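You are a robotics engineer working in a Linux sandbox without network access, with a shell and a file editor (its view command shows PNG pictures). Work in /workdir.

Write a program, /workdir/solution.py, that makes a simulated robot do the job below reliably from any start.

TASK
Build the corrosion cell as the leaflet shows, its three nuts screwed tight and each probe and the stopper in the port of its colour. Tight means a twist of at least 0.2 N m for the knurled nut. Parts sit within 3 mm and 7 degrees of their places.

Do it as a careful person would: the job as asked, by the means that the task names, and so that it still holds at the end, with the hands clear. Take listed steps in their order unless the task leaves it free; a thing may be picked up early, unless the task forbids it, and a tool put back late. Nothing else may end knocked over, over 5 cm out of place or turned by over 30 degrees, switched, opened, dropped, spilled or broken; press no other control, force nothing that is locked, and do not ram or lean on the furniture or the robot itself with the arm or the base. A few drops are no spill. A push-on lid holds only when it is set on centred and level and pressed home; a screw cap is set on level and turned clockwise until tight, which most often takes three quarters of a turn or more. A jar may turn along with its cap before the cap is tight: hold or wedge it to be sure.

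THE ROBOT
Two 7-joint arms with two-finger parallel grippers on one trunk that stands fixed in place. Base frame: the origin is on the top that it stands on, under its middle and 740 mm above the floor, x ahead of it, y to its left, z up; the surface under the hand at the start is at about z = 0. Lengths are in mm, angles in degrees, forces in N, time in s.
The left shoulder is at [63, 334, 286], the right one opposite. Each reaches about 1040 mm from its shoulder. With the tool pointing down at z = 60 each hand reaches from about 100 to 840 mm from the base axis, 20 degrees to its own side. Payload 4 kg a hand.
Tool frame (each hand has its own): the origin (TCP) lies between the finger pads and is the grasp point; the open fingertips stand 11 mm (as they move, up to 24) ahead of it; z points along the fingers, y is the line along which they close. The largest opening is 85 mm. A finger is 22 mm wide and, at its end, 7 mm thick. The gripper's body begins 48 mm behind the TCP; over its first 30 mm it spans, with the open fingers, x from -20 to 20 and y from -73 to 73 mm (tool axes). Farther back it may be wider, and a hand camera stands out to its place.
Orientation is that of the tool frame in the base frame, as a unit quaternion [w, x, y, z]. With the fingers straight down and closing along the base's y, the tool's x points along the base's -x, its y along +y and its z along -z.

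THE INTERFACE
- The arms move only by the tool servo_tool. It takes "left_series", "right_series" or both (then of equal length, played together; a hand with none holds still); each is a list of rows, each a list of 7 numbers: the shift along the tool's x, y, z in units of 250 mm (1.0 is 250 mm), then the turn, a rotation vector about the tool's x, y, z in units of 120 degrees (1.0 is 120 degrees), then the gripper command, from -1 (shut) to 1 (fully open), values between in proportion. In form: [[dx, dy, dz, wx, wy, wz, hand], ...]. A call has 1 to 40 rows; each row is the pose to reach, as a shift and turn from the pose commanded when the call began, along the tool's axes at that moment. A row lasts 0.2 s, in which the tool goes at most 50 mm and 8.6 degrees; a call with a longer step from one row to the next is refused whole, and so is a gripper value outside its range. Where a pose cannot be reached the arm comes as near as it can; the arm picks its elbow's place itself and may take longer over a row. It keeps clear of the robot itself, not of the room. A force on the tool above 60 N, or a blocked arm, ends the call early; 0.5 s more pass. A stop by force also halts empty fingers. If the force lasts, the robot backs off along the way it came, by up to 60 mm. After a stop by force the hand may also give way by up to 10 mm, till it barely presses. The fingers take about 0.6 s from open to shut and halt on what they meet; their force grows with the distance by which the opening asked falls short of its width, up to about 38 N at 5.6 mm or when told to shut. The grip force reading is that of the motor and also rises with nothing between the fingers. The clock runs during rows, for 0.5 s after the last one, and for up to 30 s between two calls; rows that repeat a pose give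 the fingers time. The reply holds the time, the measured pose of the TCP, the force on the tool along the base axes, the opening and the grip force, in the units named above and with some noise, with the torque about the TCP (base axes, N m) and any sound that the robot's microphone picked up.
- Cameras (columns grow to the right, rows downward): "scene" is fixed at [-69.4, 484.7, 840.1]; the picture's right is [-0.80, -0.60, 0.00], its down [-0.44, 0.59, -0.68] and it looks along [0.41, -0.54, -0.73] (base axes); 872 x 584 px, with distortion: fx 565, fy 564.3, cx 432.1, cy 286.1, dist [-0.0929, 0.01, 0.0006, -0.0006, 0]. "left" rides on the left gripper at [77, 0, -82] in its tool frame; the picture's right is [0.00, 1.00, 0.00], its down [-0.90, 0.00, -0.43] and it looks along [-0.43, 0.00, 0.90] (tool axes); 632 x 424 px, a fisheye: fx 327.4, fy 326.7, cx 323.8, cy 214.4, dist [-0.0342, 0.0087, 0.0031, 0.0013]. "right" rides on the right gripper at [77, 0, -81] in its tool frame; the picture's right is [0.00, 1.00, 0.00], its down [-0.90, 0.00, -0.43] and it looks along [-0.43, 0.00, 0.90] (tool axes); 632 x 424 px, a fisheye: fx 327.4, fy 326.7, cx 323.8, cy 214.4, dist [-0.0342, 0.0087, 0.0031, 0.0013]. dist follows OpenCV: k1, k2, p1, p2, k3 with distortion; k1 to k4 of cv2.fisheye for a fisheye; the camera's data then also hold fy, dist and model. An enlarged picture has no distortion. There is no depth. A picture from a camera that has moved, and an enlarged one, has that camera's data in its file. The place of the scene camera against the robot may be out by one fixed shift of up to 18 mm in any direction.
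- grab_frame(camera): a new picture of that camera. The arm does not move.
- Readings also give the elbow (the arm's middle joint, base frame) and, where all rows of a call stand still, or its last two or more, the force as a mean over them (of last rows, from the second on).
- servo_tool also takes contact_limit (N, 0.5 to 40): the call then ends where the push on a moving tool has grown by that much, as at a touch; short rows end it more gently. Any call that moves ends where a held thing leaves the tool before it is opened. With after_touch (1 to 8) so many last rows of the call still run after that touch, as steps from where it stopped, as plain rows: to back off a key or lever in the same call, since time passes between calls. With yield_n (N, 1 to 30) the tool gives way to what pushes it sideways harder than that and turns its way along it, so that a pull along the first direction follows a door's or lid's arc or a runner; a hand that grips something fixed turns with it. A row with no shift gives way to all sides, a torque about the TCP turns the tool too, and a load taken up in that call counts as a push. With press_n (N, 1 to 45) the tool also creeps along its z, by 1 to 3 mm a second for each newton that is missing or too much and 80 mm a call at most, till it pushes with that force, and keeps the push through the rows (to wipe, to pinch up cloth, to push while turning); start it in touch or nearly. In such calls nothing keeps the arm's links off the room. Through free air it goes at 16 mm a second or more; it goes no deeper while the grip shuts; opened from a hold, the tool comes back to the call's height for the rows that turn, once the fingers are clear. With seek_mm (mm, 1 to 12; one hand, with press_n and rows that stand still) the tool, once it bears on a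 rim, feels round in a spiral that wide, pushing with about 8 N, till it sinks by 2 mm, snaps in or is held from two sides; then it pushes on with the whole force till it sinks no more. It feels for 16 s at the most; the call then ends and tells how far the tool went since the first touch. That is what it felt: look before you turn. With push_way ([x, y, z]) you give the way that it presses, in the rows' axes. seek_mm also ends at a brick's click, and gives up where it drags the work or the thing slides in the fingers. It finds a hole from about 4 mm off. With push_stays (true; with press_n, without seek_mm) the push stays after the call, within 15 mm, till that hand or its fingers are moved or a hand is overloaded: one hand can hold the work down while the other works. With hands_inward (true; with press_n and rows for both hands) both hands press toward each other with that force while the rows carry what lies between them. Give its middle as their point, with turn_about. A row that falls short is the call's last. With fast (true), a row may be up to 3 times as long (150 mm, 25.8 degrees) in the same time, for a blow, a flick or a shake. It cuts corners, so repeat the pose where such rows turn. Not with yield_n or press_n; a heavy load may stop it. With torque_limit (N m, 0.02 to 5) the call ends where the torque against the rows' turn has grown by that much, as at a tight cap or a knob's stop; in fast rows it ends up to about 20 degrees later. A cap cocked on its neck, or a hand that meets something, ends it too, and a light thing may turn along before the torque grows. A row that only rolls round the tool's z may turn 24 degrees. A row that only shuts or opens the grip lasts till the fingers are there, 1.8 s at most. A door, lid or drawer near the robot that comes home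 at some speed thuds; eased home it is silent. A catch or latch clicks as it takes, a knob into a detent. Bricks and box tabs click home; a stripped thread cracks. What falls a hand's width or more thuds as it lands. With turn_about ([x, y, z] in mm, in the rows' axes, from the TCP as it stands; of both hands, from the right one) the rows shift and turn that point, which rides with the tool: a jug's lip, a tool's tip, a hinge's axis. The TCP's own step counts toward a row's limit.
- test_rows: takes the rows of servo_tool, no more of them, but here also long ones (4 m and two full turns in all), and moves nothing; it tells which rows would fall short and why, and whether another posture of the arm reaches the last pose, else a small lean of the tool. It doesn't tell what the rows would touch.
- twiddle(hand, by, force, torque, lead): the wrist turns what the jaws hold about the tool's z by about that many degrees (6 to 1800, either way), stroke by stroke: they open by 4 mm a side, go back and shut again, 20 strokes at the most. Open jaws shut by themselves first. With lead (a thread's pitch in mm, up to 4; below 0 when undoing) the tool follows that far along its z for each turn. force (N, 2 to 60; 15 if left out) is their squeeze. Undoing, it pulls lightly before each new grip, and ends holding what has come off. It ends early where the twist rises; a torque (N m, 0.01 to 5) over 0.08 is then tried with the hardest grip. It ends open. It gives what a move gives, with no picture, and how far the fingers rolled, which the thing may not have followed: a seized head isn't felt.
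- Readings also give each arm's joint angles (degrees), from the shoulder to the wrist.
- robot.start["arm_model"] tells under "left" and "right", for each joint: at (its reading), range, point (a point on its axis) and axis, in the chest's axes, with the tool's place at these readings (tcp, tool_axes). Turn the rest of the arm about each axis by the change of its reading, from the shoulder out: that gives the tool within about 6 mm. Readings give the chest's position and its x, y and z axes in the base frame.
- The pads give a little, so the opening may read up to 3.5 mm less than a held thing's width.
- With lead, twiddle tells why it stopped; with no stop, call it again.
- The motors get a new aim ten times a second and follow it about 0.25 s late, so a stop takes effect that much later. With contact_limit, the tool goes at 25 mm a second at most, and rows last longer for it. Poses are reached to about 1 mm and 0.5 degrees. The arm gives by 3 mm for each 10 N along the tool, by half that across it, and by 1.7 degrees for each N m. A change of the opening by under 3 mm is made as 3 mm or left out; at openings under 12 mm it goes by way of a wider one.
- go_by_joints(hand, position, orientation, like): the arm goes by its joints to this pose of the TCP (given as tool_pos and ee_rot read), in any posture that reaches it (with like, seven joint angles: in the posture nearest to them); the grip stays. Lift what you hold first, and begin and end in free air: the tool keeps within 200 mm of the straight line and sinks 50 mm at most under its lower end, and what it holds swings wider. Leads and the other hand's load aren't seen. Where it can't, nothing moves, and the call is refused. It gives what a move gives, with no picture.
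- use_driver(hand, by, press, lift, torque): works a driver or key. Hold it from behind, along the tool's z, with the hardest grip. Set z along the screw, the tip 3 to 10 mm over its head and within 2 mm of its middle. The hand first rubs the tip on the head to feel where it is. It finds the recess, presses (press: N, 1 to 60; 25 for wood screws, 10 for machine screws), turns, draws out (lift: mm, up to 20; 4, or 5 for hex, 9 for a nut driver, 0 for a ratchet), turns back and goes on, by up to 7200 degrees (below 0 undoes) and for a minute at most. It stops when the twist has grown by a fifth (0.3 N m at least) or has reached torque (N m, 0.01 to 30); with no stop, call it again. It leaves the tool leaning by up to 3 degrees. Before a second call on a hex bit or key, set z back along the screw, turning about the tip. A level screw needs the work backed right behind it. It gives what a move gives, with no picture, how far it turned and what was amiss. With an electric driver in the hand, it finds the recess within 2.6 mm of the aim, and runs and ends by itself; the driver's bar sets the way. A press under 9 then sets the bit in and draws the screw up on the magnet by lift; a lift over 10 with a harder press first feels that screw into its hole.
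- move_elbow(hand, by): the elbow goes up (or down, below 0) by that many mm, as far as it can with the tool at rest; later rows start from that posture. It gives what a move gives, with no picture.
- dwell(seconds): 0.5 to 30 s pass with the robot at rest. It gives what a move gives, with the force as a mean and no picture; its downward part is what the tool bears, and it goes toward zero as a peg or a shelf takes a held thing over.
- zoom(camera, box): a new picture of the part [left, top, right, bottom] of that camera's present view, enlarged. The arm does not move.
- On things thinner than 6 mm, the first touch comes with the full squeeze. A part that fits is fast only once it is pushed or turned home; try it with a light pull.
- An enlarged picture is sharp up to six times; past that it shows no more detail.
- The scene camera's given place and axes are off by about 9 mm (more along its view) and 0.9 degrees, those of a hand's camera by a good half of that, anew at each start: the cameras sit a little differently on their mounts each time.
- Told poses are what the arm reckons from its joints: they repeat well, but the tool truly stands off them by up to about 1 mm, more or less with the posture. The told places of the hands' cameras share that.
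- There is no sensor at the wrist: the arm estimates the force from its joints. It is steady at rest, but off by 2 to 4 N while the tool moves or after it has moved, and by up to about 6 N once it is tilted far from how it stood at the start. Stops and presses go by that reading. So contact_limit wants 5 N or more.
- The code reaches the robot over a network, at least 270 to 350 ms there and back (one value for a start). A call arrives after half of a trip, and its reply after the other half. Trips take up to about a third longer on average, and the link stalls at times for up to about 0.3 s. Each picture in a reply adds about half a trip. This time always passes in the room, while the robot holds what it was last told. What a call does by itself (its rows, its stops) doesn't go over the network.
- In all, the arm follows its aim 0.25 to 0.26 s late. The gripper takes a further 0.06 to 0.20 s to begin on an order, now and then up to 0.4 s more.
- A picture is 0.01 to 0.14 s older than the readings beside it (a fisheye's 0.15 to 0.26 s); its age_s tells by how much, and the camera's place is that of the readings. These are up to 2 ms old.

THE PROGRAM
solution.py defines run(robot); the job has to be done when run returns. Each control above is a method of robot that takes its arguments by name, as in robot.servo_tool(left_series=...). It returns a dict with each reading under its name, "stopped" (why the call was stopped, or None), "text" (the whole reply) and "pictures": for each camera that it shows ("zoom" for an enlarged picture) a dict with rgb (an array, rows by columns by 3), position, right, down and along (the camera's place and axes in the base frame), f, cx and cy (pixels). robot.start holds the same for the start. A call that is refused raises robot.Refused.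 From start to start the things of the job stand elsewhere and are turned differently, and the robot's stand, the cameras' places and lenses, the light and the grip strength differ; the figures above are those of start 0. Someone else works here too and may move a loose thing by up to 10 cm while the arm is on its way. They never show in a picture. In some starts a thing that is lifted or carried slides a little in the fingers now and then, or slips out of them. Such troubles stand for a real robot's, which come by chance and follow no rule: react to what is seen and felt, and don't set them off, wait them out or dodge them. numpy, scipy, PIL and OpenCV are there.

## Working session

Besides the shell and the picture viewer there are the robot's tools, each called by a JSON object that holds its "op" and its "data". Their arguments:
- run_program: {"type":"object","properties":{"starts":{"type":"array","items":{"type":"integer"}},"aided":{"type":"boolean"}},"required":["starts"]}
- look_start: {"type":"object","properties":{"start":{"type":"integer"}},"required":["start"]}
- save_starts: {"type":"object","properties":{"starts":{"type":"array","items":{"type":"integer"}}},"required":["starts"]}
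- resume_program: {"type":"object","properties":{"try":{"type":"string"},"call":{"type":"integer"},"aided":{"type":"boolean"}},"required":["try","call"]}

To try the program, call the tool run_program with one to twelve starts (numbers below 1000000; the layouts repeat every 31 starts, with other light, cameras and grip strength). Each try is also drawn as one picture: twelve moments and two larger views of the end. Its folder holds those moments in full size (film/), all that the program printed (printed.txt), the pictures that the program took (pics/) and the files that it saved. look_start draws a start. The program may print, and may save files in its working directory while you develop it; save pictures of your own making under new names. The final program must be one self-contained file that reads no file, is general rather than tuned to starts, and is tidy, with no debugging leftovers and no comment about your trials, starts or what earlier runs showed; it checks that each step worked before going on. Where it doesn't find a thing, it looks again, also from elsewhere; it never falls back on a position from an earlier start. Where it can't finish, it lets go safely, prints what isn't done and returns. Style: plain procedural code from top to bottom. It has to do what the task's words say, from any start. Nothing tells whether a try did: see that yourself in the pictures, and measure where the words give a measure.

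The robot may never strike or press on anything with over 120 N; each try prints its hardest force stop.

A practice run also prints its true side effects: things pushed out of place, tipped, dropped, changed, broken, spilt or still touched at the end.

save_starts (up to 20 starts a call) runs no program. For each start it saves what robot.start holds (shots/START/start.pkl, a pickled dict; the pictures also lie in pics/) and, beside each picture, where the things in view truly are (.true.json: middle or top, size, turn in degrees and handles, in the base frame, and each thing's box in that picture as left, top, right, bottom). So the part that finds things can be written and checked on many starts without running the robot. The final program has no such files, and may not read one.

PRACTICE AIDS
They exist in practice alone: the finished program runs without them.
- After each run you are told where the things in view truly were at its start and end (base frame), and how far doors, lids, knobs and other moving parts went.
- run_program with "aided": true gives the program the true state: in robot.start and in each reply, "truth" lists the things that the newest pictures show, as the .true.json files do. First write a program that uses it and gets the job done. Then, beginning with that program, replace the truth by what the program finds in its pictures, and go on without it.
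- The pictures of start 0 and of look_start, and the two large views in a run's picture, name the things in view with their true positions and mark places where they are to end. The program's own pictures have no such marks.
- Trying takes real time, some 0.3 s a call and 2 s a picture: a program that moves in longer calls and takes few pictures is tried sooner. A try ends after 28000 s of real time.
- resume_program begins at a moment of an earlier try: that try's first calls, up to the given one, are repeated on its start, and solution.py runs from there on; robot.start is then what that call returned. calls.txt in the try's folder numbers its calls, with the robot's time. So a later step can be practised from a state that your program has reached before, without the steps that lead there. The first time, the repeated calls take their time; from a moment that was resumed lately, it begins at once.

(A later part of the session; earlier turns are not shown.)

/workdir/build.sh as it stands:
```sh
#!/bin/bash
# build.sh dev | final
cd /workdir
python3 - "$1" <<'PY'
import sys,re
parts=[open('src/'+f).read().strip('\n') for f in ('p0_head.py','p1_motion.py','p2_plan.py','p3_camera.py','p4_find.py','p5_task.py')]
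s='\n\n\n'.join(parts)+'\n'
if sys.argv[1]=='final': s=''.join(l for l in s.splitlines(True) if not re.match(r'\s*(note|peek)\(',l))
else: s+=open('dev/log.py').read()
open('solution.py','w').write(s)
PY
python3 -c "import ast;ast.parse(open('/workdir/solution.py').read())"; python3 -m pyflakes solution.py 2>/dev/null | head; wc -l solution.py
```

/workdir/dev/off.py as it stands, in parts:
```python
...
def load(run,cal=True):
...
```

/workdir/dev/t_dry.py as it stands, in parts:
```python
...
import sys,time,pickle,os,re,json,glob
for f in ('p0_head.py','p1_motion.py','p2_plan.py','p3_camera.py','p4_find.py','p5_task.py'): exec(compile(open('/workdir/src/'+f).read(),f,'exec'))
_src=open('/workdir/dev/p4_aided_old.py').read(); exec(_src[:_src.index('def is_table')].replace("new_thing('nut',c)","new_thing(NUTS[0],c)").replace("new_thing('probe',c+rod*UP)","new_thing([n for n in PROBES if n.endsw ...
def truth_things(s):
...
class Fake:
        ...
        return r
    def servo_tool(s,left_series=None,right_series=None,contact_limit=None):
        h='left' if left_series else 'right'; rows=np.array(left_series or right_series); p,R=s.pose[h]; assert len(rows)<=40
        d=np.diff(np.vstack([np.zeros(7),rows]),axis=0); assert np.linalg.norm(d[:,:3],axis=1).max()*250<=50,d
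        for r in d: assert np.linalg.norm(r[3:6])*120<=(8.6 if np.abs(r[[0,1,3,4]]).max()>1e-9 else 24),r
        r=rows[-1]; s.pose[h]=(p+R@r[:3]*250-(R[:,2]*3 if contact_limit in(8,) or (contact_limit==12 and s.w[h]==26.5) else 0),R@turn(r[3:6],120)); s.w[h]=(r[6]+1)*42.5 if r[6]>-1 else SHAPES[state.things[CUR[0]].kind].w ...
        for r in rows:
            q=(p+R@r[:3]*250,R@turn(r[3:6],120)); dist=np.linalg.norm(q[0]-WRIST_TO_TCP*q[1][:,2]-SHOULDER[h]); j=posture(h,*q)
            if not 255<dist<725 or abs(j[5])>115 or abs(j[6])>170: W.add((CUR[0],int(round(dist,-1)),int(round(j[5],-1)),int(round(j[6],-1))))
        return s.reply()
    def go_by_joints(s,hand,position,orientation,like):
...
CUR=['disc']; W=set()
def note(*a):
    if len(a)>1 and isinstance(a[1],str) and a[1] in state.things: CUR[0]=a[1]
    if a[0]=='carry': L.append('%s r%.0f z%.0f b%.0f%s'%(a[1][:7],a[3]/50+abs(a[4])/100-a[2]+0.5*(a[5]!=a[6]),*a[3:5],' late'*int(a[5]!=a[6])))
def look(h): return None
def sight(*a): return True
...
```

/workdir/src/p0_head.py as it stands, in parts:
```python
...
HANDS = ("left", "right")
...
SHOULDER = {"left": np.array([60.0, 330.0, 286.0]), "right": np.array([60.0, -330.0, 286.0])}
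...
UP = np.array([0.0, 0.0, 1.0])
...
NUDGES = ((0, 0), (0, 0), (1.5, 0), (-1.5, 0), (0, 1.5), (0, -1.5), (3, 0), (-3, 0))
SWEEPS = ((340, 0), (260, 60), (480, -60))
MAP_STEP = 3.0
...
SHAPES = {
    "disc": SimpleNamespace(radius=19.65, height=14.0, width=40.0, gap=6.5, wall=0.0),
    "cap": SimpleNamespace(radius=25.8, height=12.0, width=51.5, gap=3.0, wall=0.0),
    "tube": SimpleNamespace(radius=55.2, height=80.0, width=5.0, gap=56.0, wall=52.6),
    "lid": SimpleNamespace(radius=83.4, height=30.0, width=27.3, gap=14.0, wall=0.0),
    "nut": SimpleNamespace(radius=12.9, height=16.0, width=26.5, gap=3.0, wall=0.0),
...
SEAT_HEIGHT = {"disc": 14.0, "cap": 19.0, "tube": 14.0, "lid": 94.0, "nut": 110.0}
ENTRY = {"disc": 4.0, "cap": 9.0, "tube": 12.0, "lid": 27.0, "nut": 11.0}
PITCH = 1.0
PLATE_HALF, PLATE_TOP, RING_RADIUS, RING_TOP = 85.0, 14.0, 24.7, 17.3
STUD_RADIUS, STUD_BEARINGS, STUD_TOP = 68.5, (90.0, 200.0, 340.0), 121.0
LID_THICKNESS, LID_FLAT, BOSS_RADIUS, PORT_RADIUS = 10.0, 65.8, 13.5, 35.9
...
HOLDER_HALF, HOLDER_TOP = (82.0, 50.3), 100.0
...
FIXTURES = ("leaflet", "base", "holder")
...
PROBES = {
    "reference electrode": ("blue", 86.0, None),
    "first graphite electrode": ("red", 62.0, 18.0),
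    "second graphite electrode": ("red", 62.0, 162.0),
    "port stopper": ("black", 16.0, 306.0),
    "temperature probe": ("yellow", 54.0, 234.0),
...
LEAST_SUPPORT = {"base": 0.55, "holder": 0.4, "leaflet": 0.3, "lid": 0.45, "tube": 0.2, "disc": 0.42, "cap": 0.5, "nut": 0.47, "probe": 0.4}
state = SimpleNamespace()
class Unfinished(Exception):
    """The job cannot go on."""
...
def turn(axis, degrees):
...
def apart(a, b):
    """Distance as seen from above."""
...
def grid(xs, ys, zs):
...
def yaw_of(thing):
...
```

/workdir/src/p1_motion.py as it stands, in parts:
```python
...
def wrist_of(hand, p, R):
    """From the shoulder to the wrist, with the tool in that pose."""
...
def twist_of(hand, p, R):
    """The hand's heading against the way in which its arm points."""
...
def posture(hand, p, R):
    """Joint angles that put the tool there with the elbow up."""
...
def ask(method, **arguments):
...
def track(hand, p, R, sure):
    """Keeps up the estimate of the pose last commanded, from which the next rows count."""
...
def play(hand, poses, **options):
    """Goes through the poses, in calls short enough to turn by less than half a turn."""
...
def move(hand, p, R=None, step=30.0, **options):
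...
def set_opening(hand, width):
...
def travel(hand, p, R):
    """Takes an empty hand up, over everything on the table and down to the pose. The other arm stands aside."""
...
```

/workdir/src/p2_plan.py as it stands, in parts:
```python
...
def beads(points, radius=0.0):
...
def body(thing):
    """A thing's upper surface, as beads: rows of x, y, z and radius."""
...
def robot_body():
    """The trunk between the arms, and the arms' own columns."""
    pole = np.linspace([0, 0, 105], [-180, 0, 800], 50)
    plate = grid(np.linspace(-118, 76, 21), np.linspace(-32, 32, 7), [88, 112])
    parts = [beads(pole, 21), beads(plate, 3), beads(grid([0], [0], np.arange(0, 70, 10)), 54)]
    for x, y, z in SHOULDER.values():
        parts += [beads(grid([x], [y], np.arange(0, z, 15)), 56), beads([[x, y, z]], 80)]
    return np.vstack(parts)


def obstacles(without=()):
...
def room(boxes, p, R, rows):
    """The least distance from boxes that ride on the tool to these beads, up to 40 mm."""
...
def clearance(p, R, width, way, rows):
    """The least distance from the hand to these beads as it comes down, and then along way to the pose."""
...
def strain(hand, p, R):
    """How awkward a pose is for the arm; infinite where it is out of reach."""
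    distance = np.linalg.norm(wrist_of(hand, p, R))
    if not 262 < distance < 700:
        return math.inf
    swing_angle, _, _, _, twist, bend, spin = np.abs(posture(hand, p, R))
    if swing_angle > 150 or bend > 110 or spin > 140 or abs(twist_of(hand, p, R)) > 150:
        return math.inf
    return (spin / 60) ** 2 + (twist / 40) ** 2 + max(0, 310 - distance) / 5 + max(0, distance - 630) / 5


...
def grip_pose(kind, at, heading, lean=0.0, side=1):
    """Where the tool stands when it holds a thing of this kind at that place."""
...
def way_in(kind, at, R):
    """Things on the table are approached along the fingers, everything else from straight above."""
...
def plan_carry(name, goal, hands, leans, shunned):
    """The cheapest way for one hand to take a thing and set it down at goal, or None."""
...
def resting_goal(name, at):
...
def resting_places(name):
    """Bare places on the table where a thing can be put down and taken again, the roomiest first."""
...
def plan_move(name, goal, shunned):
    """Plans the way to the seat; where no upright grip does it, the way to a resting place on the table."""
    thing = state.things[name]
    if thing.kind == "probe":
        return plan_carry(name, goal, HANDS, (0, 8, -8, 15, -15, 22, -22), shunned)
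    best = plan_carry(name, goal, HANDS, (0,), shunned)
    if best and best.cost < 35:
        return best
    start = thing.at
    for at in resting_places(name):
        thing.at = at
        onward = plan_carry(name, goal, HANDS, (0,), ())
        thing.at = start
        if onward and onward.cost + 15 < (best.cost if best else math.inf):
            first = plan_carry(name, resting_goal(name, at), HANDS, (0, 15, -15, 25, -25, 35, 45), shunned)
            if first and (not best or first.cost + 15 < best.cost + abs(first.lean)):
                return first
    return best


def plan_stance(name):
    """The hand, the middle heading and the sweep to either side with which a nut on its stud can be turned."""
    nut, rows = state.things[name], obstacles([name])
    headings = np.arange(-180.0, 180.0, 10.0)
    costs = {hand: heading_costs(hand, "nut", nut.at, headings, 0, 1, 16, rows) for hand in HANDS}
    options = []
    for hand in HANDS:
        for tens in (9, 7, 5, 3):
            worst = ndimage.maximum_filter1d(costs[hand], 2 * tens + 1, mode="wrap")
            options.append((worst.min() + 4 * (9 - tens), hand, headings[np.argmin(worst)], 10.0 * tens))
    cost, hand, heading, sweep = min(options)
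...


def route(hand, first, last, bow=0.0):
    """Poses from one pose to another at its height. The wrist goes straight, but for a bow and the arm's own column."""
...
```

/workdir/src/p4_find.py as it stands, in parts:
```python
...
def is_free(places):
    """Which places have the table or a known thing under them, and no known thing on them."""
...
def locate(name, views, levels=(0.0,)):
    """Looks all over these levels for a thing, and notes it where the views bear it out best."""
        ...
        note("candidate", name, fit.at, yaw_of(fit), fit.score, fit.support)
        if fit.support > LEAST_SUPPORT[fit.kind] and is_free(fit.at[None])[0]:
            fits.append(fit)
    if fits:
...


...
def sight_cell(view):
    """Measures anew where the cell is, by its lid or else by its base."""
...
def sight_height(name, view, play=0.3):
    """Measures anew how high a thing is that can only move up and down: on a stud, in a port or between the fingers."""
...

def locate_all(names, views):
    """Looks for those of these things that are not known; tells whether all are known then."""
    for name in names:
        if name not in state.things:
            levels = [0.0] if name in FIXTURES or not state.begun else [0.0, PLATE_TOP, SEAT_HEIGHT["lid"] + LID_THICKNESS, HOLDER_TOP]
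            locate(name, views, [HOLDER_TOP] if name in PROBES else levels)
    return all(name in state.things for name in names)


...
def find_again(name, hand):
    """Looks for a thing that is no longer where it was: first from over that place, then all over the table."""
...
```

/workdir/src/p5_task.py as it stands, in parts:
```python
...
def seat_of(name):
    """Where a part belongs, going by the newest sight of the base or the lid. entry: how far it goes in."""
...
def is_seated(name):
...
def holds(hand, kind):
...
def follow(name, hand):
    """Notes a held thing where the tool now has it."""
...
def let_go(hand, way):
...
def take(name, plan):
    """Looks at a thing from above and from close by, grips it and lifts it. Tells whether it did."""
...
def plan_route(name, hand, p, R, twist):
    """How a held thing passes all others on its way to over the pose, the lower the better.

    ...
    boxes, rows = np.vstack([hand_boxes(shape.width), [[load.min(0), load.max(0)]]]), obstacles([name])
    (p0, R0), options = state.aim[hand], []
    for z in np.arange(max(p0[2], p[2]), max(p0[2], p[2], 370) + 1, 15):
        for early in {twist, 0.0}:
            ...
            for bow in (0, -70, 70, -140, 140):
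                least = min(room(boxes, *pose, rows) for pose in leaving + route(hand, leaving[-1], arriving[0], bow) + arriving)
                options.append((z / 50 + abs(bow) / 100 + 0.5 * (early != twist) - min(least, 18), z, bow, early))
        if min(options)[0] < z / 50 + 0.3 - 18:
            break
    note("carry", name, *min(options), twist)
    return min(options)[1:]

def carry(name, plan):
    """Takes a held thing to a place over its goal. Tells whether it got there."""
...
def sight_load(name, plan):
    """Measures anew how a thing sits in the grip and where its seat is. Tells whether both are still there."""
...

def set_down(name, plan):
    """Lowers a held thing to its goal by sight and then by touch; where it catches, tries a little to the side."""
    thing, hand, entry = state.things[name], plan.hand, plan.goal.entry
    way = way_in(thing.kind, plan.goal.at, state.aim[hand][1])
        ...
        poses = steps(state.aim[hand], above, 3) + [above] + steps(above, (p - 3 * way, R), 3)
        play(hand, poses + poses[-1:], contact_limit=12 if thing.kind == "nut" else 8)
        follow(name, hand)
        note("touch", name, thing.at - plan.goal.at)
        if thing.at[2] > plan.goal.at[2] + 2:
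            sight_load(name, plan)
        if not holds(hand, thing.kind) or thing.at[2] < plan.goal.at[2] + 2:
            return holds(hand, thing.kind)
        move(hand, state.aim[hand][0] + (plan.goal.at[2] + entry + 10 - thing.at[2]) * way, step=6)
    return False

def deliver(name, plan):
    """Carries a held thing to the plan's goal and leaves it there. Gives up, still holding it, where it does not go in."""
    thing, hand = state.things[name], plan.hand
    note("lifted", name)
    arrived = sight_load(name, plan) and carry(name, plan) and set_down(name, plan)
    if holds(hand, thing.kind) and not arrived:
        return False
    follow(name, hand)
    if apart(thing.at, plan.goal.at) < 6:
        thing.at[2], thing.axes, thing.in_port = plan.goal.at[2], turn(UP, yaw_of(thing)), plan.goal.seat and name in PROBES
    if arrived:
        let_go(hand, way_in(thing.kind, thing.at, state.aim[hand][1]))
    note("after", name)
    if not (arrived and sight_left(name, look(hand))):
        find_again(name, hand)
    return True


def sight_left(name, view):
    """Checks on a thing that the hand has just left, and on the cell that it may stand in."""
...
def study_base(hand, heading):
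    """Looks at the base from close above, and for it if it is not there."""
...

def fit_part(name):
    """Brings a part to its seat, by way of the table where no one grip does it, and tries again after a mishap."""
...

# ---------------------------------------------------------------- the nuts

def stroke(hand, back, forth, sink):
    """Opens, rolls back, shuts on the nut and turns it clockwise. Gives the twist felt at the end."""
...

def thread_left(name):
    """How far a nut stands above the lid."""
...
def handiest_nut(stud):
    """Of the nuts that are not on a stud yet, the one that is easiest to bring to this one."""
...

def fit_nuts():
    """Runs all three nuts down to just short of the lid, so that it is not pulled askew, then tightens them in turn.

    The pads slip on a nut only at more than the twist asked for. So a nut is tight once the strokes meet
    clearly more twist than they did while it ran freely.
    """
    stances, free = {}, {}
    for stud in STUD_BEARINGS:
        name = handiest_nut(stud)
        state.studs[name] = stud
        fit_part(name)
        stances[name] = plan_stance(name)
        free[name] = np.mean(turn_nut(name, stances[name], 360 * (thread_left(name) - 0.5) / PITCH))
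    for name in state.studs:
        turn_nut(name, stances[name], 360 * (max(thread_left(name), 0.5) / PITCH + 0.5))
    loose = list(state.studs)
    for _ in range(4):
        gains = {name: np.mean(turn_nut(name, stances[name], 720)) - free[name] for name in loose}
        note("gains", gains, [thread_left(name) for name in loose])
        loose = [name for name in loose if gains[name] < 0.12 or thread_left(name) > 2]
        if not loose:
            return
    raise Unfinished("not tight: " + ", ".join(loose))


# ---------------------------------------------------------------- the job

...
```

```bash
cd /workdir; python3 - <<'E'
import re
def sub(f,a,b):
    s=open('src/'+f).read(); assert s.count(a)==1,(f,a,s.count(a)); open('src/'+f,'w').write(s.replace(a,b))
# 1 locate
sub('p4_find.py','''        if fit.support > LEAST_SUPPORT[fit.kind] and is_free(fit.at[None])[0]:
''','''        is_ring = name == "disc" and 2 < apart(fit.at, state.things["base"].at) < 12  # The empty seat looks like a disc.
        if fit.support > LEAST_SUPPORT[fit.kind] and is_free(fit.at[None])[0] and not is_ring:
''')
sub('p4_find.py','''def locate_all(names, views):
    """Looks for those of these things that are not known; tells whether all are known then."""
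    for name in names:
        if name not in state.things:
            levels = [0.0] if name in FIXTURES or not state.begun else [0.0, PLATE_TOP, SEAT_HEIGHT["lid"] + LID_THICKNESS, HOLDER_TOP]
            locate(name, views, [HOLDER_TOP] if name in PROBES else levels)
''','''def levels_for(name):
    """The heights at which a thing may stand: once the work has begun, also where it can have fallen."""
    if name in PROBES:
        return [HOLDER_TOP]
    if name in FIXTURES or not state.begun:
        return [0.0]
    return [0.0, PLATE_TOP, HOLDER_TOP] + [lid.at[2] + LID_THICKNESS for lid in state.things.values() if lid.kind == "lid"]


def locate_all(names, views):
    """Looks for those of these things that are not known; tells whether all are known then."""
    for name in names:
        if name not in state.things:
            locate(name, views, levels_for(name))
''')
# 6 leans
sub('p2_plan.py','(0, 15, -15, 25, -25, 35, 45), shunned)','(0, 8, -8, 15, -15, 25, -25, 35, -35, 45, -45), shunned)')
# 4 seek
sub('p5_task.py','''def set_down(name, plan):
    """Lowers a held thing to its goal by sight and then by touch; where it catches, tries a little to the side."""
''','''def has_caught(name, plan):
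    """Whether a thing that was lowered has stopped short of its goal."""
    thing = state.things[name]
    follow(name, plan.hand)
    note("touch", name, thing.at - plan.goal.at)
    if thing.at[2] > plan.goal.at[2] + 2:
        sight_load(name, plan)
    return holds(plan.hand, thing.kind) and thing.at[2] > plan.goal.at[2] + 2


def set_down(name, plan):
    """Lowers a held thing to its goal by sight and then by touch; where it catches, feels round and tries to the side."""
''')
sub('p5_task.py','''        play(hand, poses + poses[-1:], contact_limit=12 if thing.kind == "nut" else 8)
        follow(name, hand)
        note("touch", name, thing.at - plan.goal.at)
        if thing.at[2] > plan.goal.at[2] + 2:
            sight_load(name, plan)
        if not holds(hand, thing.kind) or thing.at[2] < plan.goal.at[2] + 2:
            return holds(hand, thing.kind)
''','''        play(hand, poses + poses[-1:], contact_limit=8)
        caught = has_caught(name, plan)
        if caught and plan.goal.seat and thing.kind != "probe":
            play(hand, [state.aim[hand]] * 2, press_n=8, seek_mm=3, push_way=(R.T @ -UP).tolist())
            caught = has_caught(name, plan)
        if not caught:
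            return holds(hand, thing.kind)
''')
# deliver / fit_part
s=open('src/p5_task.py').read()
a=s.index('def deliver('); b=s.index('def sight_left(')
s=s[:a]+'''def deliver(name, plan):
    """Carries a held thing to the plan's goal and leaves it there. Tells whether it did; if not, it may still be held."""
    thing, hand = state.things[name], plan.hand
    note("lifted", name)
    arrived = sight_load(name, plan) and carry(name, plan) and set_down(name, plan)
    if holds(hand, thing.kind) and not arrived:
        return False
    follow(name, hand)
    if apart(thing.at, plan.goal.at) < 6:
        thing.at[2], thing.axes, thing.in_port = plan.goal.at[2], turn(UP, yaw_of(thing)), plan.goal.seat and name in PROBES
    if arrived:
        let_go(hand, way_in(thing.kind, thing.at, state.aim[hand][1]))
    note("after", name)
    if not (arrived and sight_left(name, look(hand))):
        find_again(name, hand)
    return arrived


'''+s[b:]
a=s.index('def fit_part('); b=s.index('# ---------------------------------------------------------------- the nuts')
s=s[:a]+'''def put_back(name, plan, origin):
    """Returns a held thing that did not go in to where it was taken from."""
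    deliver(name, SimpleNamespace(**{**vars(plan), "leave": plan.take, "goal": resting_goal(name, origin)}))
    if holds(plan.hand, state.things[name].kind):
        raise Unfinished(f"the {name} goes neither to its seat nor back")
    if "lid" not in state.cell:
        study_base(plan.hand, plan.leave)


def fit_part(name):
    """Brings a part to its seat, by way of the table where no one grip does it, and tries again after a mishap."""
    shunned = []
    for _ in range(16):
        plan = plan_move(name, seat_of(name), shunned)
        if not plan:
            raise Unfinished(f"no grip reaches the {name}")
        note("plan", name, plan)
        if name == "lid" and plan.goal.seat:
            study_base(plan.hand, plan.leave)  # The lid will hide it.
            plan.goal = seat_of(name)
        origin = state.things[name].at.copy()
        if take(name, plan):
            if deliver(name, plan) and is_seated(name):
                state.cell.append(name)
                return
            if holds(plan.hand, state.things[name].kind):
                put_back(name, plan, origin)
        shunned = shunned + [plan] if apart(origin, state.things[name].at) < 6 else []
    raise Unfinished(f"the {name} does not go to its seat")


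'''+s[b:]
a=s.index('def stroke('); b=s.index('def thread_left(')
s=s[:a]+'''def stroke(hand, back, forth=0.0, sink=0.0):
    """Opens, rolls back, shuts on the nut and turns it clockwise."""
    p, R = state.aim[hand]
    loose = (SHAPES["nut"].width + 10) / 42.5 - 1
    out = np.linspace(0, back, math.ceil(back / 22.5) + 1).tolist() + [back]
    home = np.linspace(0, 1, math.ceil(forth / 22.5) + 1).tolist() + [1.0]
    rows = [[0, 0, 0, 0, 0, -angle / 120, loose] for angle in out]
    rows += [[0, 0, share * sink / 250, 0, 0, (share * forth - back) / 120, -1] for share in home]
    reply = ask("servo_tool", **{hand + "_series": rows})
    state.grip[hand] = -1.0
    track(hand, p + sink * R[:, 2], R @ turn(UP, forth - back), sure=not reply["stopped"])


def resists(hand):
    """Takes a new grip on the nut and turns slowly. Tells whether the twist rises to what is asked for."""
    stroke(hand, 60)
    p, R = state.aim[hand]
    return bool(play(hand, [(p, R @ turn(UP, angle)) for angle in np.arange(2.5, 61, 2.5)], torque_limit=TIGHT)["stopped"])


def turn_nut(name, stance, degrees):
    """Turns a nut on its stud, stroke by stroke, and measures its height afterward. Tells whether it is tight."""
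    nut, hand = state.things[name], stance.hand
    p, R = grip_pose("nut", nut.at, stance.heading)
    set_opening(hand, SHAPES["nut"].width + 13)
    if not travel(hand, p + 60 * UP, R):
        raise Unfinished(f"the {hand} arm finds no way to the {name}")
    note("stand", name)
    view = look(hand)
    sight_cell(view)
    if not sight(name, view) or move(hand, *grip_pose("nut", nut.at, stance.heading), contact_limit=12)["stopped"]:
        raise Unfinished(f"the fingers do not get round the {name}")
    count = max(1, round((degrees - 60) / (2 * stance.sweep)))
    sink = min(PITCH * degrees / 360, max(0.0, thread_left(name)))
    for k in range(count):
        stroke(hand, stance.sweep * (2 if k else 1), 2 * stance.sweep, sink / count)
        if not holds(hand, "nut"):
            raise Unfinished(f"the {name} is no longer between the fingers")
    tight = resists(hand)
    set_opening(hand, SHAPES["nut"].width + 13)
    move(hand, state.aim[hand][0] + 60 * UP, step=15)
    nut.at = nut.at - sink * UP
    note("turned", name, tight)
    view = look(hand)
    sight_cell(view)
    sight_height(name, view)
    note("gains", name, tight, thread_left(name))
    return tight and thread_left(name) < 3


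'''+s[b:]
a=s.index('def fit_nuts('); b=s.index('# ---------------------------------------------------------------- the job')
s=s[:a]+'''def fit_nuts():
    """Runs all three nuts down to just short of the lid, so that it is not pulled askew, then tightens them in turn.

    The pads slip on a nut only at more than the twist asked for, so the strokes cannot overdo it.
    """
    stances = {}
    for stud in STUD_BEARINGS:
        name = handiest_nut(stud)
        state.studs[name] = stud
        fit_part(name)
        stances[name] = plan_stance(name)
        turn_nut(name, stances[name], 360 * (THREAD / PITCH - 0.5))
    for degrees in (600, 420):
        for name in state.studs:
            turn_nut(name, stances[name], degrees)
    loose = list(state.studs)
    for degrees in (240, 600, 600, 600):
        loose = [name for name in loose if not turn_nut(name, stances[name], degrees)]
    if loose:
        raise Unfinished("not tight: " + ", ".join(loose))


'''+s[b:]
open('src/p5_task.py','w').write(s)
sub('p0_head.py','PITCH = 1.0\n','PITCH, THREAD, TIGHT = 1.0, 6.0, 0.2\n')
sub('p0_head.py','width=40.0, gap=6.5','width=40.0, gap=5.0')
# 3 route over bare table
sub('p2_plan.py','''def route(hand, first''','''def overflown(poses, rows):
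    """At how many of these poses the tool stands over one of these beads."""
    return sum((np.hypot(*(rows[:, :2] - p[:2]).T) - rows[:, 3]).min() < 35 for p, _ in poses)


def route(hand, first''')
sub('p5_task.py','''                least = min(room(boxes, *pose, rows) for pose in leaving + route(hand, leaving[-1], arriving[0], bow) + arriving)
                options.append((z / 50 + abs(bow) / 100 + 0.5 * (early != twist) - min(least, 18), z, bow, early))
        if min(options)[0] < z / 50 + 0.3 - 18:
            break
''','''                poses = route(hand, leaving[-1], arriving[0], bow)
                lack = max(0.0, 18 - min(room(boxes, *pose, rows) for pose in leaving + poses + arriving))
                cost = lack + z / 50 + abs(bow) / 100 + 0.5 * (early != twist) + 0.4 * overflown(poses, bystanders)
                options.append((cost, z, bow, early))
        if min(options)[0] < z / 50 + 0.3:
            break
''')
sub('p5_task.py','''    (p0, R0), options = state.aim[hand], []
''','''    (p0, R0), bystanders, options = state.aim[hand], obstacles([name, *state.cell]), []
''')
sub('p5_task.py','''"""How a held thing passes all others on its way to over the pose, the lower the better.''','''"""How a held thing passes all others on its way to over the pose: best low, and over the bare table.''')
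E
grep -n "gap" src/*.py | head; python3 - <<'E'
import re
s=open('/workdir/dev/t_dry.py').read()
s=s.replace("def servo_tool(s,left_series=None,right_series=None,contact_limit=None):","def servo_tool(s,left_series=None,right_series=None,contact_limit=None,torque_limit=None,**k):")
s=s.replace("(R[:,2]*3 if contact_limit in(8,) or (contact_limit==12 and s.w[h]==26.5) else 0)","(R[:,2]*3 if contact_limit in(8,) else 0)")
s=s.replace("""W.add((CUR[0],int(round(dist,-1)),int(round(j[5],-1)),int(round(j[6],-1))))
        return s.reply()""","""W.add((CUR[0],int(round(dist,-1)),int(round(j[5],-1)),int(round(j[6],-1))))
        return {**s.reply(),'stopped':'torque' if torque_limit else None}""")
s=s.replace("L.append('%s r%.0f z%.0f b%.0f%s'%(a[1][:7],a[3]/50+abs(a[4])/100-a[2]+0.5*(a[5]!=a[6]),*a[3:5],' late'*int(a[5]!=a[6])))","L.append('%s c%.1f z%.0f b%.0f%s'%(a[1][:7],a[2]-a[3]/50,*a[3:5],' late'*int(a[5]!=a[6])))")
open('/workdir/dev/t_dry.py','w').write(s)
E
(python3 dev/t_dry.py 14 0 2 > /tmp/a.txt &  python3 dev/t_dry.py 4 1 3 >/tmp/b.txt; wait); cat /tmp/a.txt /tmp/b.txt
```

```text
src/p0_head.py:31:# The kit. width: between the pads; gap: from the foot up to the fingertips; wall: from the axis to the grip.
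src/p0_head.py:33:    "disc": SimpleNamespace(radius=19.65, height=14.0, width=40.0, gap=5.0, wall=0.0),
src/p0_head.py:34:    "cap": SimpleNamespace(radius=25.8, height=12.0, width=51.5, gap=3.0, wall=0.0),
src/p0_head.py:35:    "tube": SimpleNamespace(radius=55.2, height=80.0, width=5.0, gap=56.0, wall=52.6),
src/p0_head.py:36:    "lid": SimpleNamespace(radius=83.4, height=30.0, width=27.3, gap=14.0, wall=0.0),
src/p0_head.py:37:    "nut": SimpleNamespace(radius=12.9, height=16.0, width=26.5, gap=3.0, wall=0.0),
src/p0_head.py:38:    "probe": SimpleNamespace(radius=8.15, height=26.0, width=16.8, gap=5.0, wall=0.0),
src/p2_plan.py:107:    gap = 3.0 if kind == "disc" and lean else shape.gap
src/p2_plan.py:109:    pinch = at + side * shape.wall * R[:, 1] + (gap + rise_of_corner) * UP
14 6s cpu, 1089s 399 calls disc c2.4 z258 b70 late|cap c0.0 z164 b0|tube c0.0 z220 b0|lid c0.0 z209 b0|first n c0.7 z198 b70|third n c0.0 z182 b0|third n c0.0 z198 b0|second  c0.0 z257 b0|second  c0.0 z198 b0|referen c2.4 z289 b0|first g c0.8 z245 b0|second  c2.8 z260 b0|port st c0.8 z239 b0|tempera c2.7 z239 b140|gas tub c2.4 z283 b0 
0 5s cpu, 1110s 400 calls disc c0.0 z168 b0|cap c0.0 z164 b0|tube c3.2 z220 b0|lid c0.0 z209 b0|first n c0.5 z198 b0 late|second  c0.0 z198 b0|third n c1.9 z194 b70|third n c0.0 z198 b0|referen c2.8 z289 b0|first g c0.8 z260 b0|second  c2.7 z260 b-70|port st c1.2 z239 b0|tempera c3.4 z239 b-140|gas tub c1.2 z283 b0 
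2 5s cpu, 1135s 420 calls disc c0.8 z149 b0|disc c0.0 z168 b0|cap c0.0 z134 b0|cap c0.0 z164 b0|tube c0.0 z220 b0|lid c0.0 z209 b0|first n c0.0 z198 b0|second  c0.4 z198 b0|third n c0.0 z167 b0|third n c0.0 z198 b0|referen c2.0 z289 b0|first g c1.6 z245 b0|second  c1.2 z275 b0|port st c1.2 z239 b0|tempera c2.0 z269 b0|gas tub c1.6 z253 b0 
Stopped: no grip reaches the third nut. Not done: nuts, reference electrode, first graphite electrode, second graphite electrode, port stopper, temperature probe, gas tube.
4 11s cpu, 406s 144 calls disc c0.0 z168 b0|cap c0.0 z164 b0|tube c0.0 z220 b0|lid c0.0 z209 b0|first n c0.0 z198 b0|second  c0.5 z258 b0 late 
1 6s cpu, 1139s 413 calls disc c0.7 z168 b70|cap c6.4 z162 b0|cap c0.4 z149 b0|tube c0.5 z220 b0 late|lid c0.0 z209 b0|second  c0.0 z198 b0|first n c0.5 z228 b0 late|third n c0.0 z135 b0|third n c0.7 z198 b-70|referen c1.6 z289 b0|first g c0.8 z245 b0|second  c2.7 z245 b-70|port st c1.2 z239 b0|tempera c2.0 z239 b70|gas tub c2.4 z283 b0 
3 5s cpu, 1118s 407 calls disc c0.0 z168 b0|cap c0.0 z134 b0|tube c0.0 z220 b0|lid c0.0 z209 b0|second  c0.0 z198 b0|third n c0.0 z242 b0|third n c0.0 z198 b0|first n c1.1 z189 b70|first n c0.0 z198 b0|referen c2.2 z289 b140|first g c1.5 z245 b70|second  c3.0 z275 b140|port st c2.8 z241 b0|tempera c2.6 z269 b140|gas tub c1.6 z283 b0 
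```

```bash
cd /workdir; cat > /tmp/t5.py <<'E'
__name__='x'
exec(open('/workdir/dev/t_dry.py').read())
np.set_printoptions(precision=0,suppress=True)
S=4; state.things=truth_things(S)
for n,t in state.things.items(): print(n[:9],t.at[:2],round(yaw_of(t)),end='; ')
name='third nut'; at=state.things[name].at; H=state.things['holder']
print('\nnut in holder frame',H.axes.T@(at-H.at),'column',H.axes.T@(SHOULDER['right']-H.at))
E
python3 /tmp/t5.py; ls shots/4/ shots/4/pics; python3 -c "
import pickle,numpy as np
d=pickle.load(open('shots/4/start.pkl','rb'))
print(d['arm_model']['right']); print(d['chest position'])"; python3 - <<'E'
import cv2
im=cv2.imread('/workdir/shots/4/pics/000_scene.png'); print(im.shape)
r=cv2.imread('/workdir/shots/4/pics/000_right.png')
c=cv2.resize(im[60:330,480:800],None,fx=2.5,fy=2.5,interpolation=cv2.INTER_CUBIC)
import numpy as np
r=cv2.resize(r,(int(632*675/424),675))
cv2.imwrite('/workdir/pics/m.png',np.hstack([c,r]))
E
```

```text
base [310. -98.] 94; disc [139. -64.] 0; cap [292. 317.] 0; tube [154. 168.] 0; lid [436.  97.] -4; first gra [ 274. -287.] 0; second gr [ 250. -397.] 0; gas tube [ 237. -348.] 0; temperatu [ 300. -383.] 0; port stop [ 224. -300.] 0; reference [ 287. -335.] 0; first nut [ 414. -345.] 0; second nu [  98. -197.] 0; third nut [ 154. -356.] 0; leaflet [ 487. -250.] -92; holder [ 262. -342.] -75; 
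nut in holder frame [ -14. -108.    0.] column [ -64. -192.  286.]
shots/4/:
pics
start.pkl

shots/4/pics:
000_left.json
000_left.png
000_left.true.json
000_right.json
000_right.png
000_right.true.json
000_scene.json
000_scene.png
000_scene.true.json
{'at': [-8.34, 1.5, 15.61, 90.78, -0.47, 87.8, -156.12], 'range': [[-175.0, 175.0], [-126.0, 126.0], [-175.0, 175.0], [2.0, 145.0], [-175.0, 175.0], [-117.0, 117.0], [-175.0, 175.0]], 'point': [[60.0, -330.0, -128.3], [59.2, -335.3, 0.0], [63.8, -342.4, 210.3], [71.8, -337.4, 420.6], [264.7, -416.2, 412.5], [361.5, -459.0, 408.4], [361.6, -458.6, 240.9]], 'axis': [[0.0, 0.0, 1.0], [0.145, 0.9894, 0.0], [-0.0259, 0.0038, -0.9997], [0.4058, 0.9139, -0.0071], [-0.9131, 0.4058, 0.0388], [0.4061, 0.9138, 0.0012], [-0.0001, -0.0012, 1.0]], 'slides': [False, False, False, False, False, False, False], 'tcp': [361.6, -458.4, 98.9], 'tool_axes': [[-1.0, 0.0014, -0.0001], [0.0014, 1.0, 0.0012], [0.0001, 0.0012, -1.0]]}
[0.1, 0.2, 285.7]
(584, 872, 3)
```

View /workdir/pics/m.png

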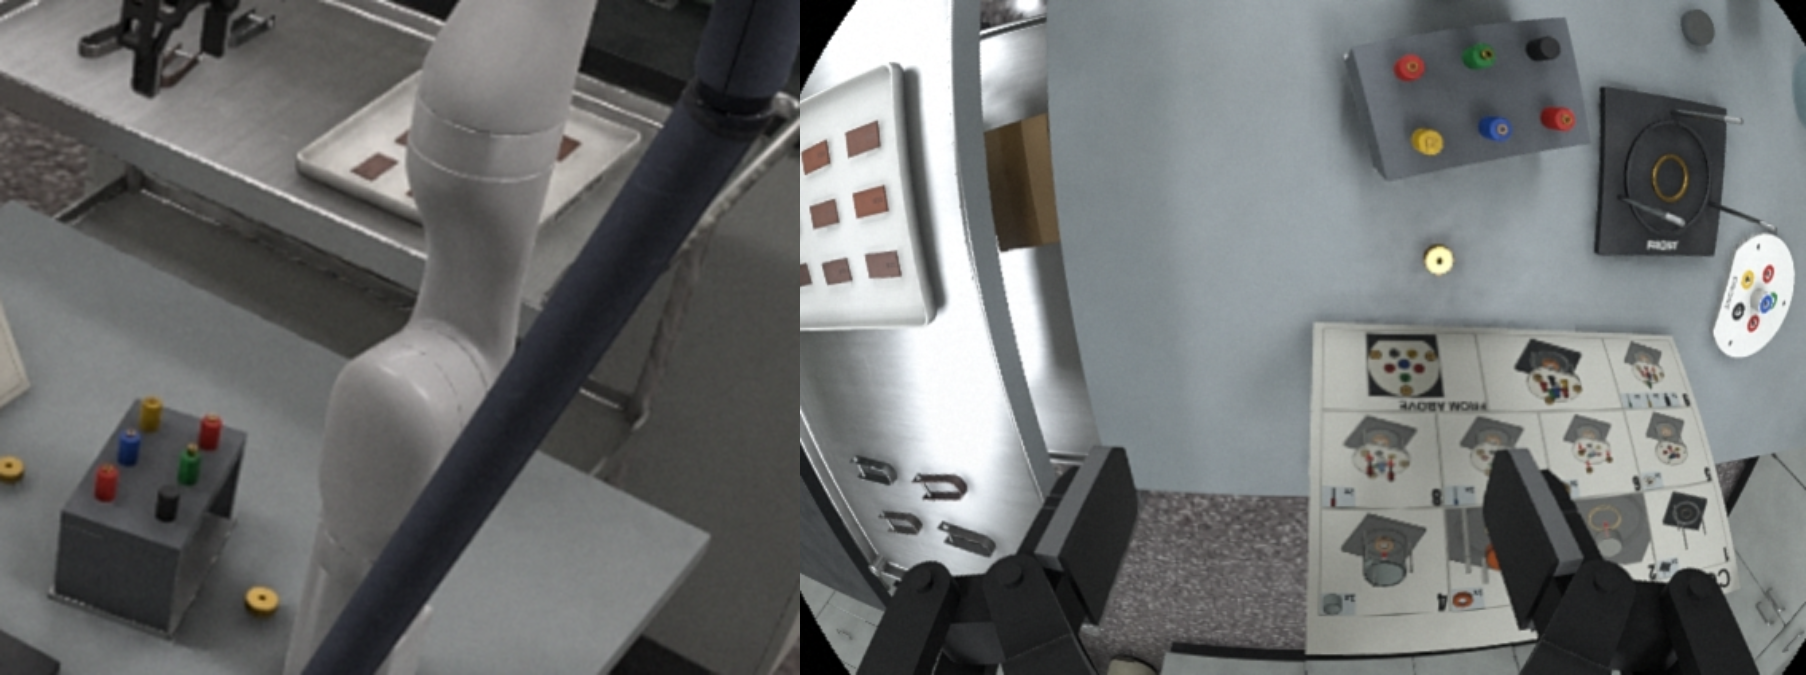

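```bash
cd /workdir; cat > /tmp/t5.py <<'E'
__name__='x'
exec(open('/workdir/dev/t_dry.py').read())
np.set_printoptions(precision=0,suppress=True)
S=4; state.things=truth_things(S)
name='third nut'; at=state.things[name].at
things=np.vstack([body(t) for n,t in state.things.items() if n not in [name,'disc','cap','tube','lid']])
x,y,z=SHOULDER['right']; col=np.vstack([beads(grid([x], [y], np.arange(0, z, 8)), 47), beads([[x, y, z]], 62)])
for hand in HANDS:
  for lean in (0,8,-8,15,-15,25,-25,35,-35,45,-45,-50,-55,-60):
    best=[]
    for h in np.arange(-180,180,5.):
        p,R=grip_pose('nut',at,h,lean); d=np.linalg.norm(wrist_of(hand,p,R))
        if 255<d<725:
            a,b=[clearance(p,R,26.5+12,way_in('nut',at,R),rows) for rows in (things,col)]
            if min(a,b)>1: best.append((min(a,b),a,b,h,d,twist_of(hand,p,R),*posture(hand,p,R)[4:]))
    if best: print(hand,lean,*np.array(sorted(best)[::-1][:2]))
E
python3 /tmp/t5.py
```

```text
right -45 [   5.    6.    5.   85.  269.  159.  -26.   35. -173.] [   3.    3.    9.   90.  276.  160.  -24.   37. -175.]
right -50 [   7.    8.    7.   85.  290.  160.  -23.   41. -175.] [   4.   14.    4.   80.  283.  159.  -25.   39. -173.]
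right -55 [   9.   11.    9.   85.  311.  161.  -21.   46. -176.] [   6.    6.   13.   90.  318.  162.  -20.   47. -176.]
```

```bash
cd /workdir; cat > dev/sub.py <<'E'
def sub(f,a,b):
    s=open('/workdir/src/'+f).read(); assert s.count(a)==1,(f,a,s.count(a)); open('/workdir/src/'+f,'w').write(s.replace(a,b))
def between(f,a,b,new):
    s=open('/workdir/src/'+f).read(); i=s.index(a); j=s.index(b,i) if b else len(s); open('/workdir/src/'+f,'w').write(s[:i]+new+s[j:])
E
python3 - <<'E'
import sys; sys.path.insert(0,'/workdir/dev')
from sub import *
sub('p2_plan.py','15)), 56), beads([[x, y, z]], 80)]','15)), 51), beads([[x, y, z]], 76)]')
sub('p2_plan.py','''    swing_angle, _, _, _, twist, bend, spin = np.abs(posture(hand, p, R))
    if swing_angle > 150 or bend > 110 or spin > 140 or abs(twist_of(hand, p, R)) > 150:
        return math.inf
    return (spin / 60) ** 2 + (twist / 40) ** 2 + max(0, 310 - distance) / 5 + max(0, distance - 630) / 5
''','''    swing_angle, _, _, _, roll, bend, spin = np.abs(posture(hand, p, R))
    twist = abs(twist_of(hand, p, R))
    if swing_angle > 150 or bend > 110 or twist > 165:
        return math.inf
    near_limits = 2 * max(0, spin - 140, twist - 150) + max(0, 310 - distance, distance - 630) / 5
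    return (spin / 60) ** 2 + (roll / 40) ** 2 + near_limits
''')
sub('p2_plan.py','45, -45), shunned)','45, -45, -55), shunned)')
s=open('/workdir/dev/t_dry.py').read()
s=s.replace("    if a[0]=='carry':","    if a[0]=='plan' and (a[2].lean or a[2].cost>35): L.append('<%s %s %d %d %.0f>'%(a[1][:7],a[2].hand[0],a[2].lean,a[2].take,a[2].cost))\n    if a[0]=='carry' and a[2]-a[3]/50>4:")
open('/workdir/dev/t_dry.py','w').write(s)
E
(python3 dev/t_dry.py 14 0 2 6 8 10 12 16 18 19 > /tmp/a.txt &  python3 dev/t_dry.py 4 1 3 5 7 9 11 13 15 17 >/tmp/b.txt; wait); cat /tmp/a.txt /tmp/b.txt
```

```text
14 6s cpu, 1089s 400 calls <third n l 8 0 15>|<second  l -8 -150 34> 
0 6s cpu, 1110s 400 calls <third n r 35 -40 42> 
2 5s cpu, 1134s 419 calls <disc r -15 120 26>|<cap l 8 0 17>|<third n l 8 -100 14> 
6 4s cpu, 1082s 393 calls <cap l 35 90 43>|cap c4.6 z161 b140 
8 4s cpu, 1062s 382 calls  
10 4s cpu, 1110s 401 calls <disc r 8 -140 16>|<second  r 8 -20 28>|<tempera r 8 0 19> 
12 5s cpu, 1110s 401 calls <first n l 25 -20 38>|<second  r 8 0 26> 
16 3s cpu, 1088s 395 calls <cap l 15 40 27> 
18 4s cpu, 1115s 409 calls <disc r 15 10 24>|<cap l 15 -110 29> 
19 3s cpu, 1096s 395 calls <cap l 8 10 19> 
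4 7s cpu, 1115s 399 calls <third n r -55 90 152>|<first g r 8 20 18>|<second  r 8 -20 26>|<port st l -8 -100 21>|<gas tub l -8 -80 30> {('third nut', 390, 70, 180), ('third nut', 340, 50, -180), ('third nut', 380, 70, 180), ('third nut', 330, 50, -180), ('third nut', 380, 70, 170), ('third nut', 320, 50, -180), ('third nut', 370, 70, 170), ('third nut', 400, 80, 170), ('third nut', 400, 70, 180), ('third nut', 340, 60, 180), ('third nut', 390, 80, 170), ('third nut', 410, 90, 170), ('third nut', 360, 60, 180), ('third nut', 420, 100, 170), ('third nut', 350, 60, 180), ('third nut', 370, 60, 180), ('third nut', 430, 100, 170)}
1 6s cpu, 1135s 412 calls <cap l 15 80 24>|cap c6.4 z162 b0|<third n l 15 0 22> 
3 5s cpu, 1119s 407 calls <third n l 8 30 18>|<first n r 25 -70 35>|<port st r 8 -50 34> 
5 4s cpu, 1078s 393 calls <cap l 8 40 16> 
7 3s cpu, 1090s 395 calls <disc l -35 -180 194> {('disc', 320, 60, -170), ('disc', 320, 50, -170), ('disc', 340, 60, -170), ('disc', 270, 30, 180), ('disc', 280, 40, -180), ('disc', 350, 70, -170), ('disc', 310, 50, -170), ('disc', 310, 50, -180), ('disc', 360, 70, -170), ('disc', 300, 50, -180), ('disc', 290, 40, -180), ('disc', 330, 60, -170), ('disc', 260, 30, 180)}
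9 3s cpu, 1066s 383 calls  
11 5s cpu, 1216s 452 calls  
13 4s cpu, 1104s 399 calls <second  l 8 40 18> 
15 4s cpu, 1101s 398 calls <cap l 35 50 40> 
17 4s cpu, 1123s 410 calls <disc l 15 40 20>|<first n l 8 -20 21> 
```

```bash
cd /workdir; python3 - <<'E'
import sys; sys.path.insert(0,'/workdir/dev')
from sub import *
between('p2_plan.py','    best = plan_carry(name, goal, HANDS, (0,), shunned)','def plan_stance','''    best = plan_carry(name, goal, HANDS, (0,), shunned)
    start, least = thing.at, best.cost if best else math.inf
    for at in resting_places(name) if least > 35 else ():
        thing.at = at
        onward = plan_carry(name, goal, HANDS, (0,), ())
        thing.at = start
        if onward and onward.cost + 15 < least:
            first = plan_carry(name, resting_goal(name, at), HANDS, LEANS, shunned)
            if first and max(first.cost - abs(first.lean), onward.cost) + 15 < least:
                best, least = first, max(first.cost - abs(first.lean), onward.cost) + 15
        if least < 45 and not best.goal.seat:
            break
    return best


''')
sub('p0_head.py','SWEEPS =','LEANS = (0, 8, -8, 15, -15, 25, -25, 35, -35, 45, -45, -55)\nSWEEPS =')
sub('p2_plan.py','HANDS, (0, 8, -8, 15, -15, 22, -22), shunned)','HANDS, LEANS[:7], shunned)')
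E
(python3 dev/t_dry.py 14 0 2 6 8 10 12 16 18 19 > /tmp/a.txt &  python3 dev/t_dry.py 4 1 3 5 7 9 11 13 15 17 >/tmp/b.txt; wait); cat /tmp/a.txt /tmp/b.txt | cut -c1-200; ./build.sh dev; python3 dev/lint.py | grep -v "unused local"
```

```text
14 4s cpu, 1089s 400 calls <third n l 8 0 15>|<second  l -8 -150 34> 
0 4s cpu, 1110s 400 calls <third n r 35 -40 42> 
2 6s cpu, 1134s 419 calls <disc r -15 120 26>|<cap l 8 0 17>|<third n l 8 -100 14> 
6 5s cpu, 1082s 393 calls <cap l 35 90 43>|cap c4.6 z161 b140 
8 6s cpu, 1062s 382 calls  
10 5s cpu, 1110s 401 calls <disc r 8 -140 16>|<second  r 8 -20 28>|<tempera r 8 0 19> 
12 7s cpu, 1110s 401 calls <first n l 25 -20 38>|<second  r 8 0 26> 
16 4s cpu, 1088s 395 calls <cap l 15 40 27> 
18 4s cpu, 1115s 409 calls <disc r 15 10 24>|<cap l 15 -110 29> 
19 3s cpu, 1096s 395 calls <cap l 8 10 19> 
4 15s cpu, 1116s 399 calls <third n r -55 90 151>|<first g r 8 20 18>|<second  r 8 -20 26>|<port st l -8 -100 21>|<gas tub l -8 -80 30> {('third nut', 370, 70, 170), ('third nut', 370, 60, 180), ('thi
1 7s cpu, 1135s 412 calls <cap l 15 80 24>|cap c6.4 z162 b0|<third n l 15 0 22> 
3 6s cpu, 1119s 407 calls <third n l 8 30 18>|<first n r 25 -70 35>|<port st r 8 -50 34> 
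5 5s cpu, 1078s 393 calls <cap l 8 40 16> 
7 5s cpu, 1087s 393 calls <disc l 35 50 49> 
9 3s cpu, 1066s 383 calls  
11 5s cpu, 1216s 452 calls  
13 5s cpu, 1104s 399 calls <second  l 8 40 18> 
15 5s cpu, 1101s 398 calls <cap l 35 50 40> 
17 5s cpu, 1123s 410 calls <disc l 15 40 20>|<first n l 8 -20 21> 
1563 solution.py
unused globals []
```

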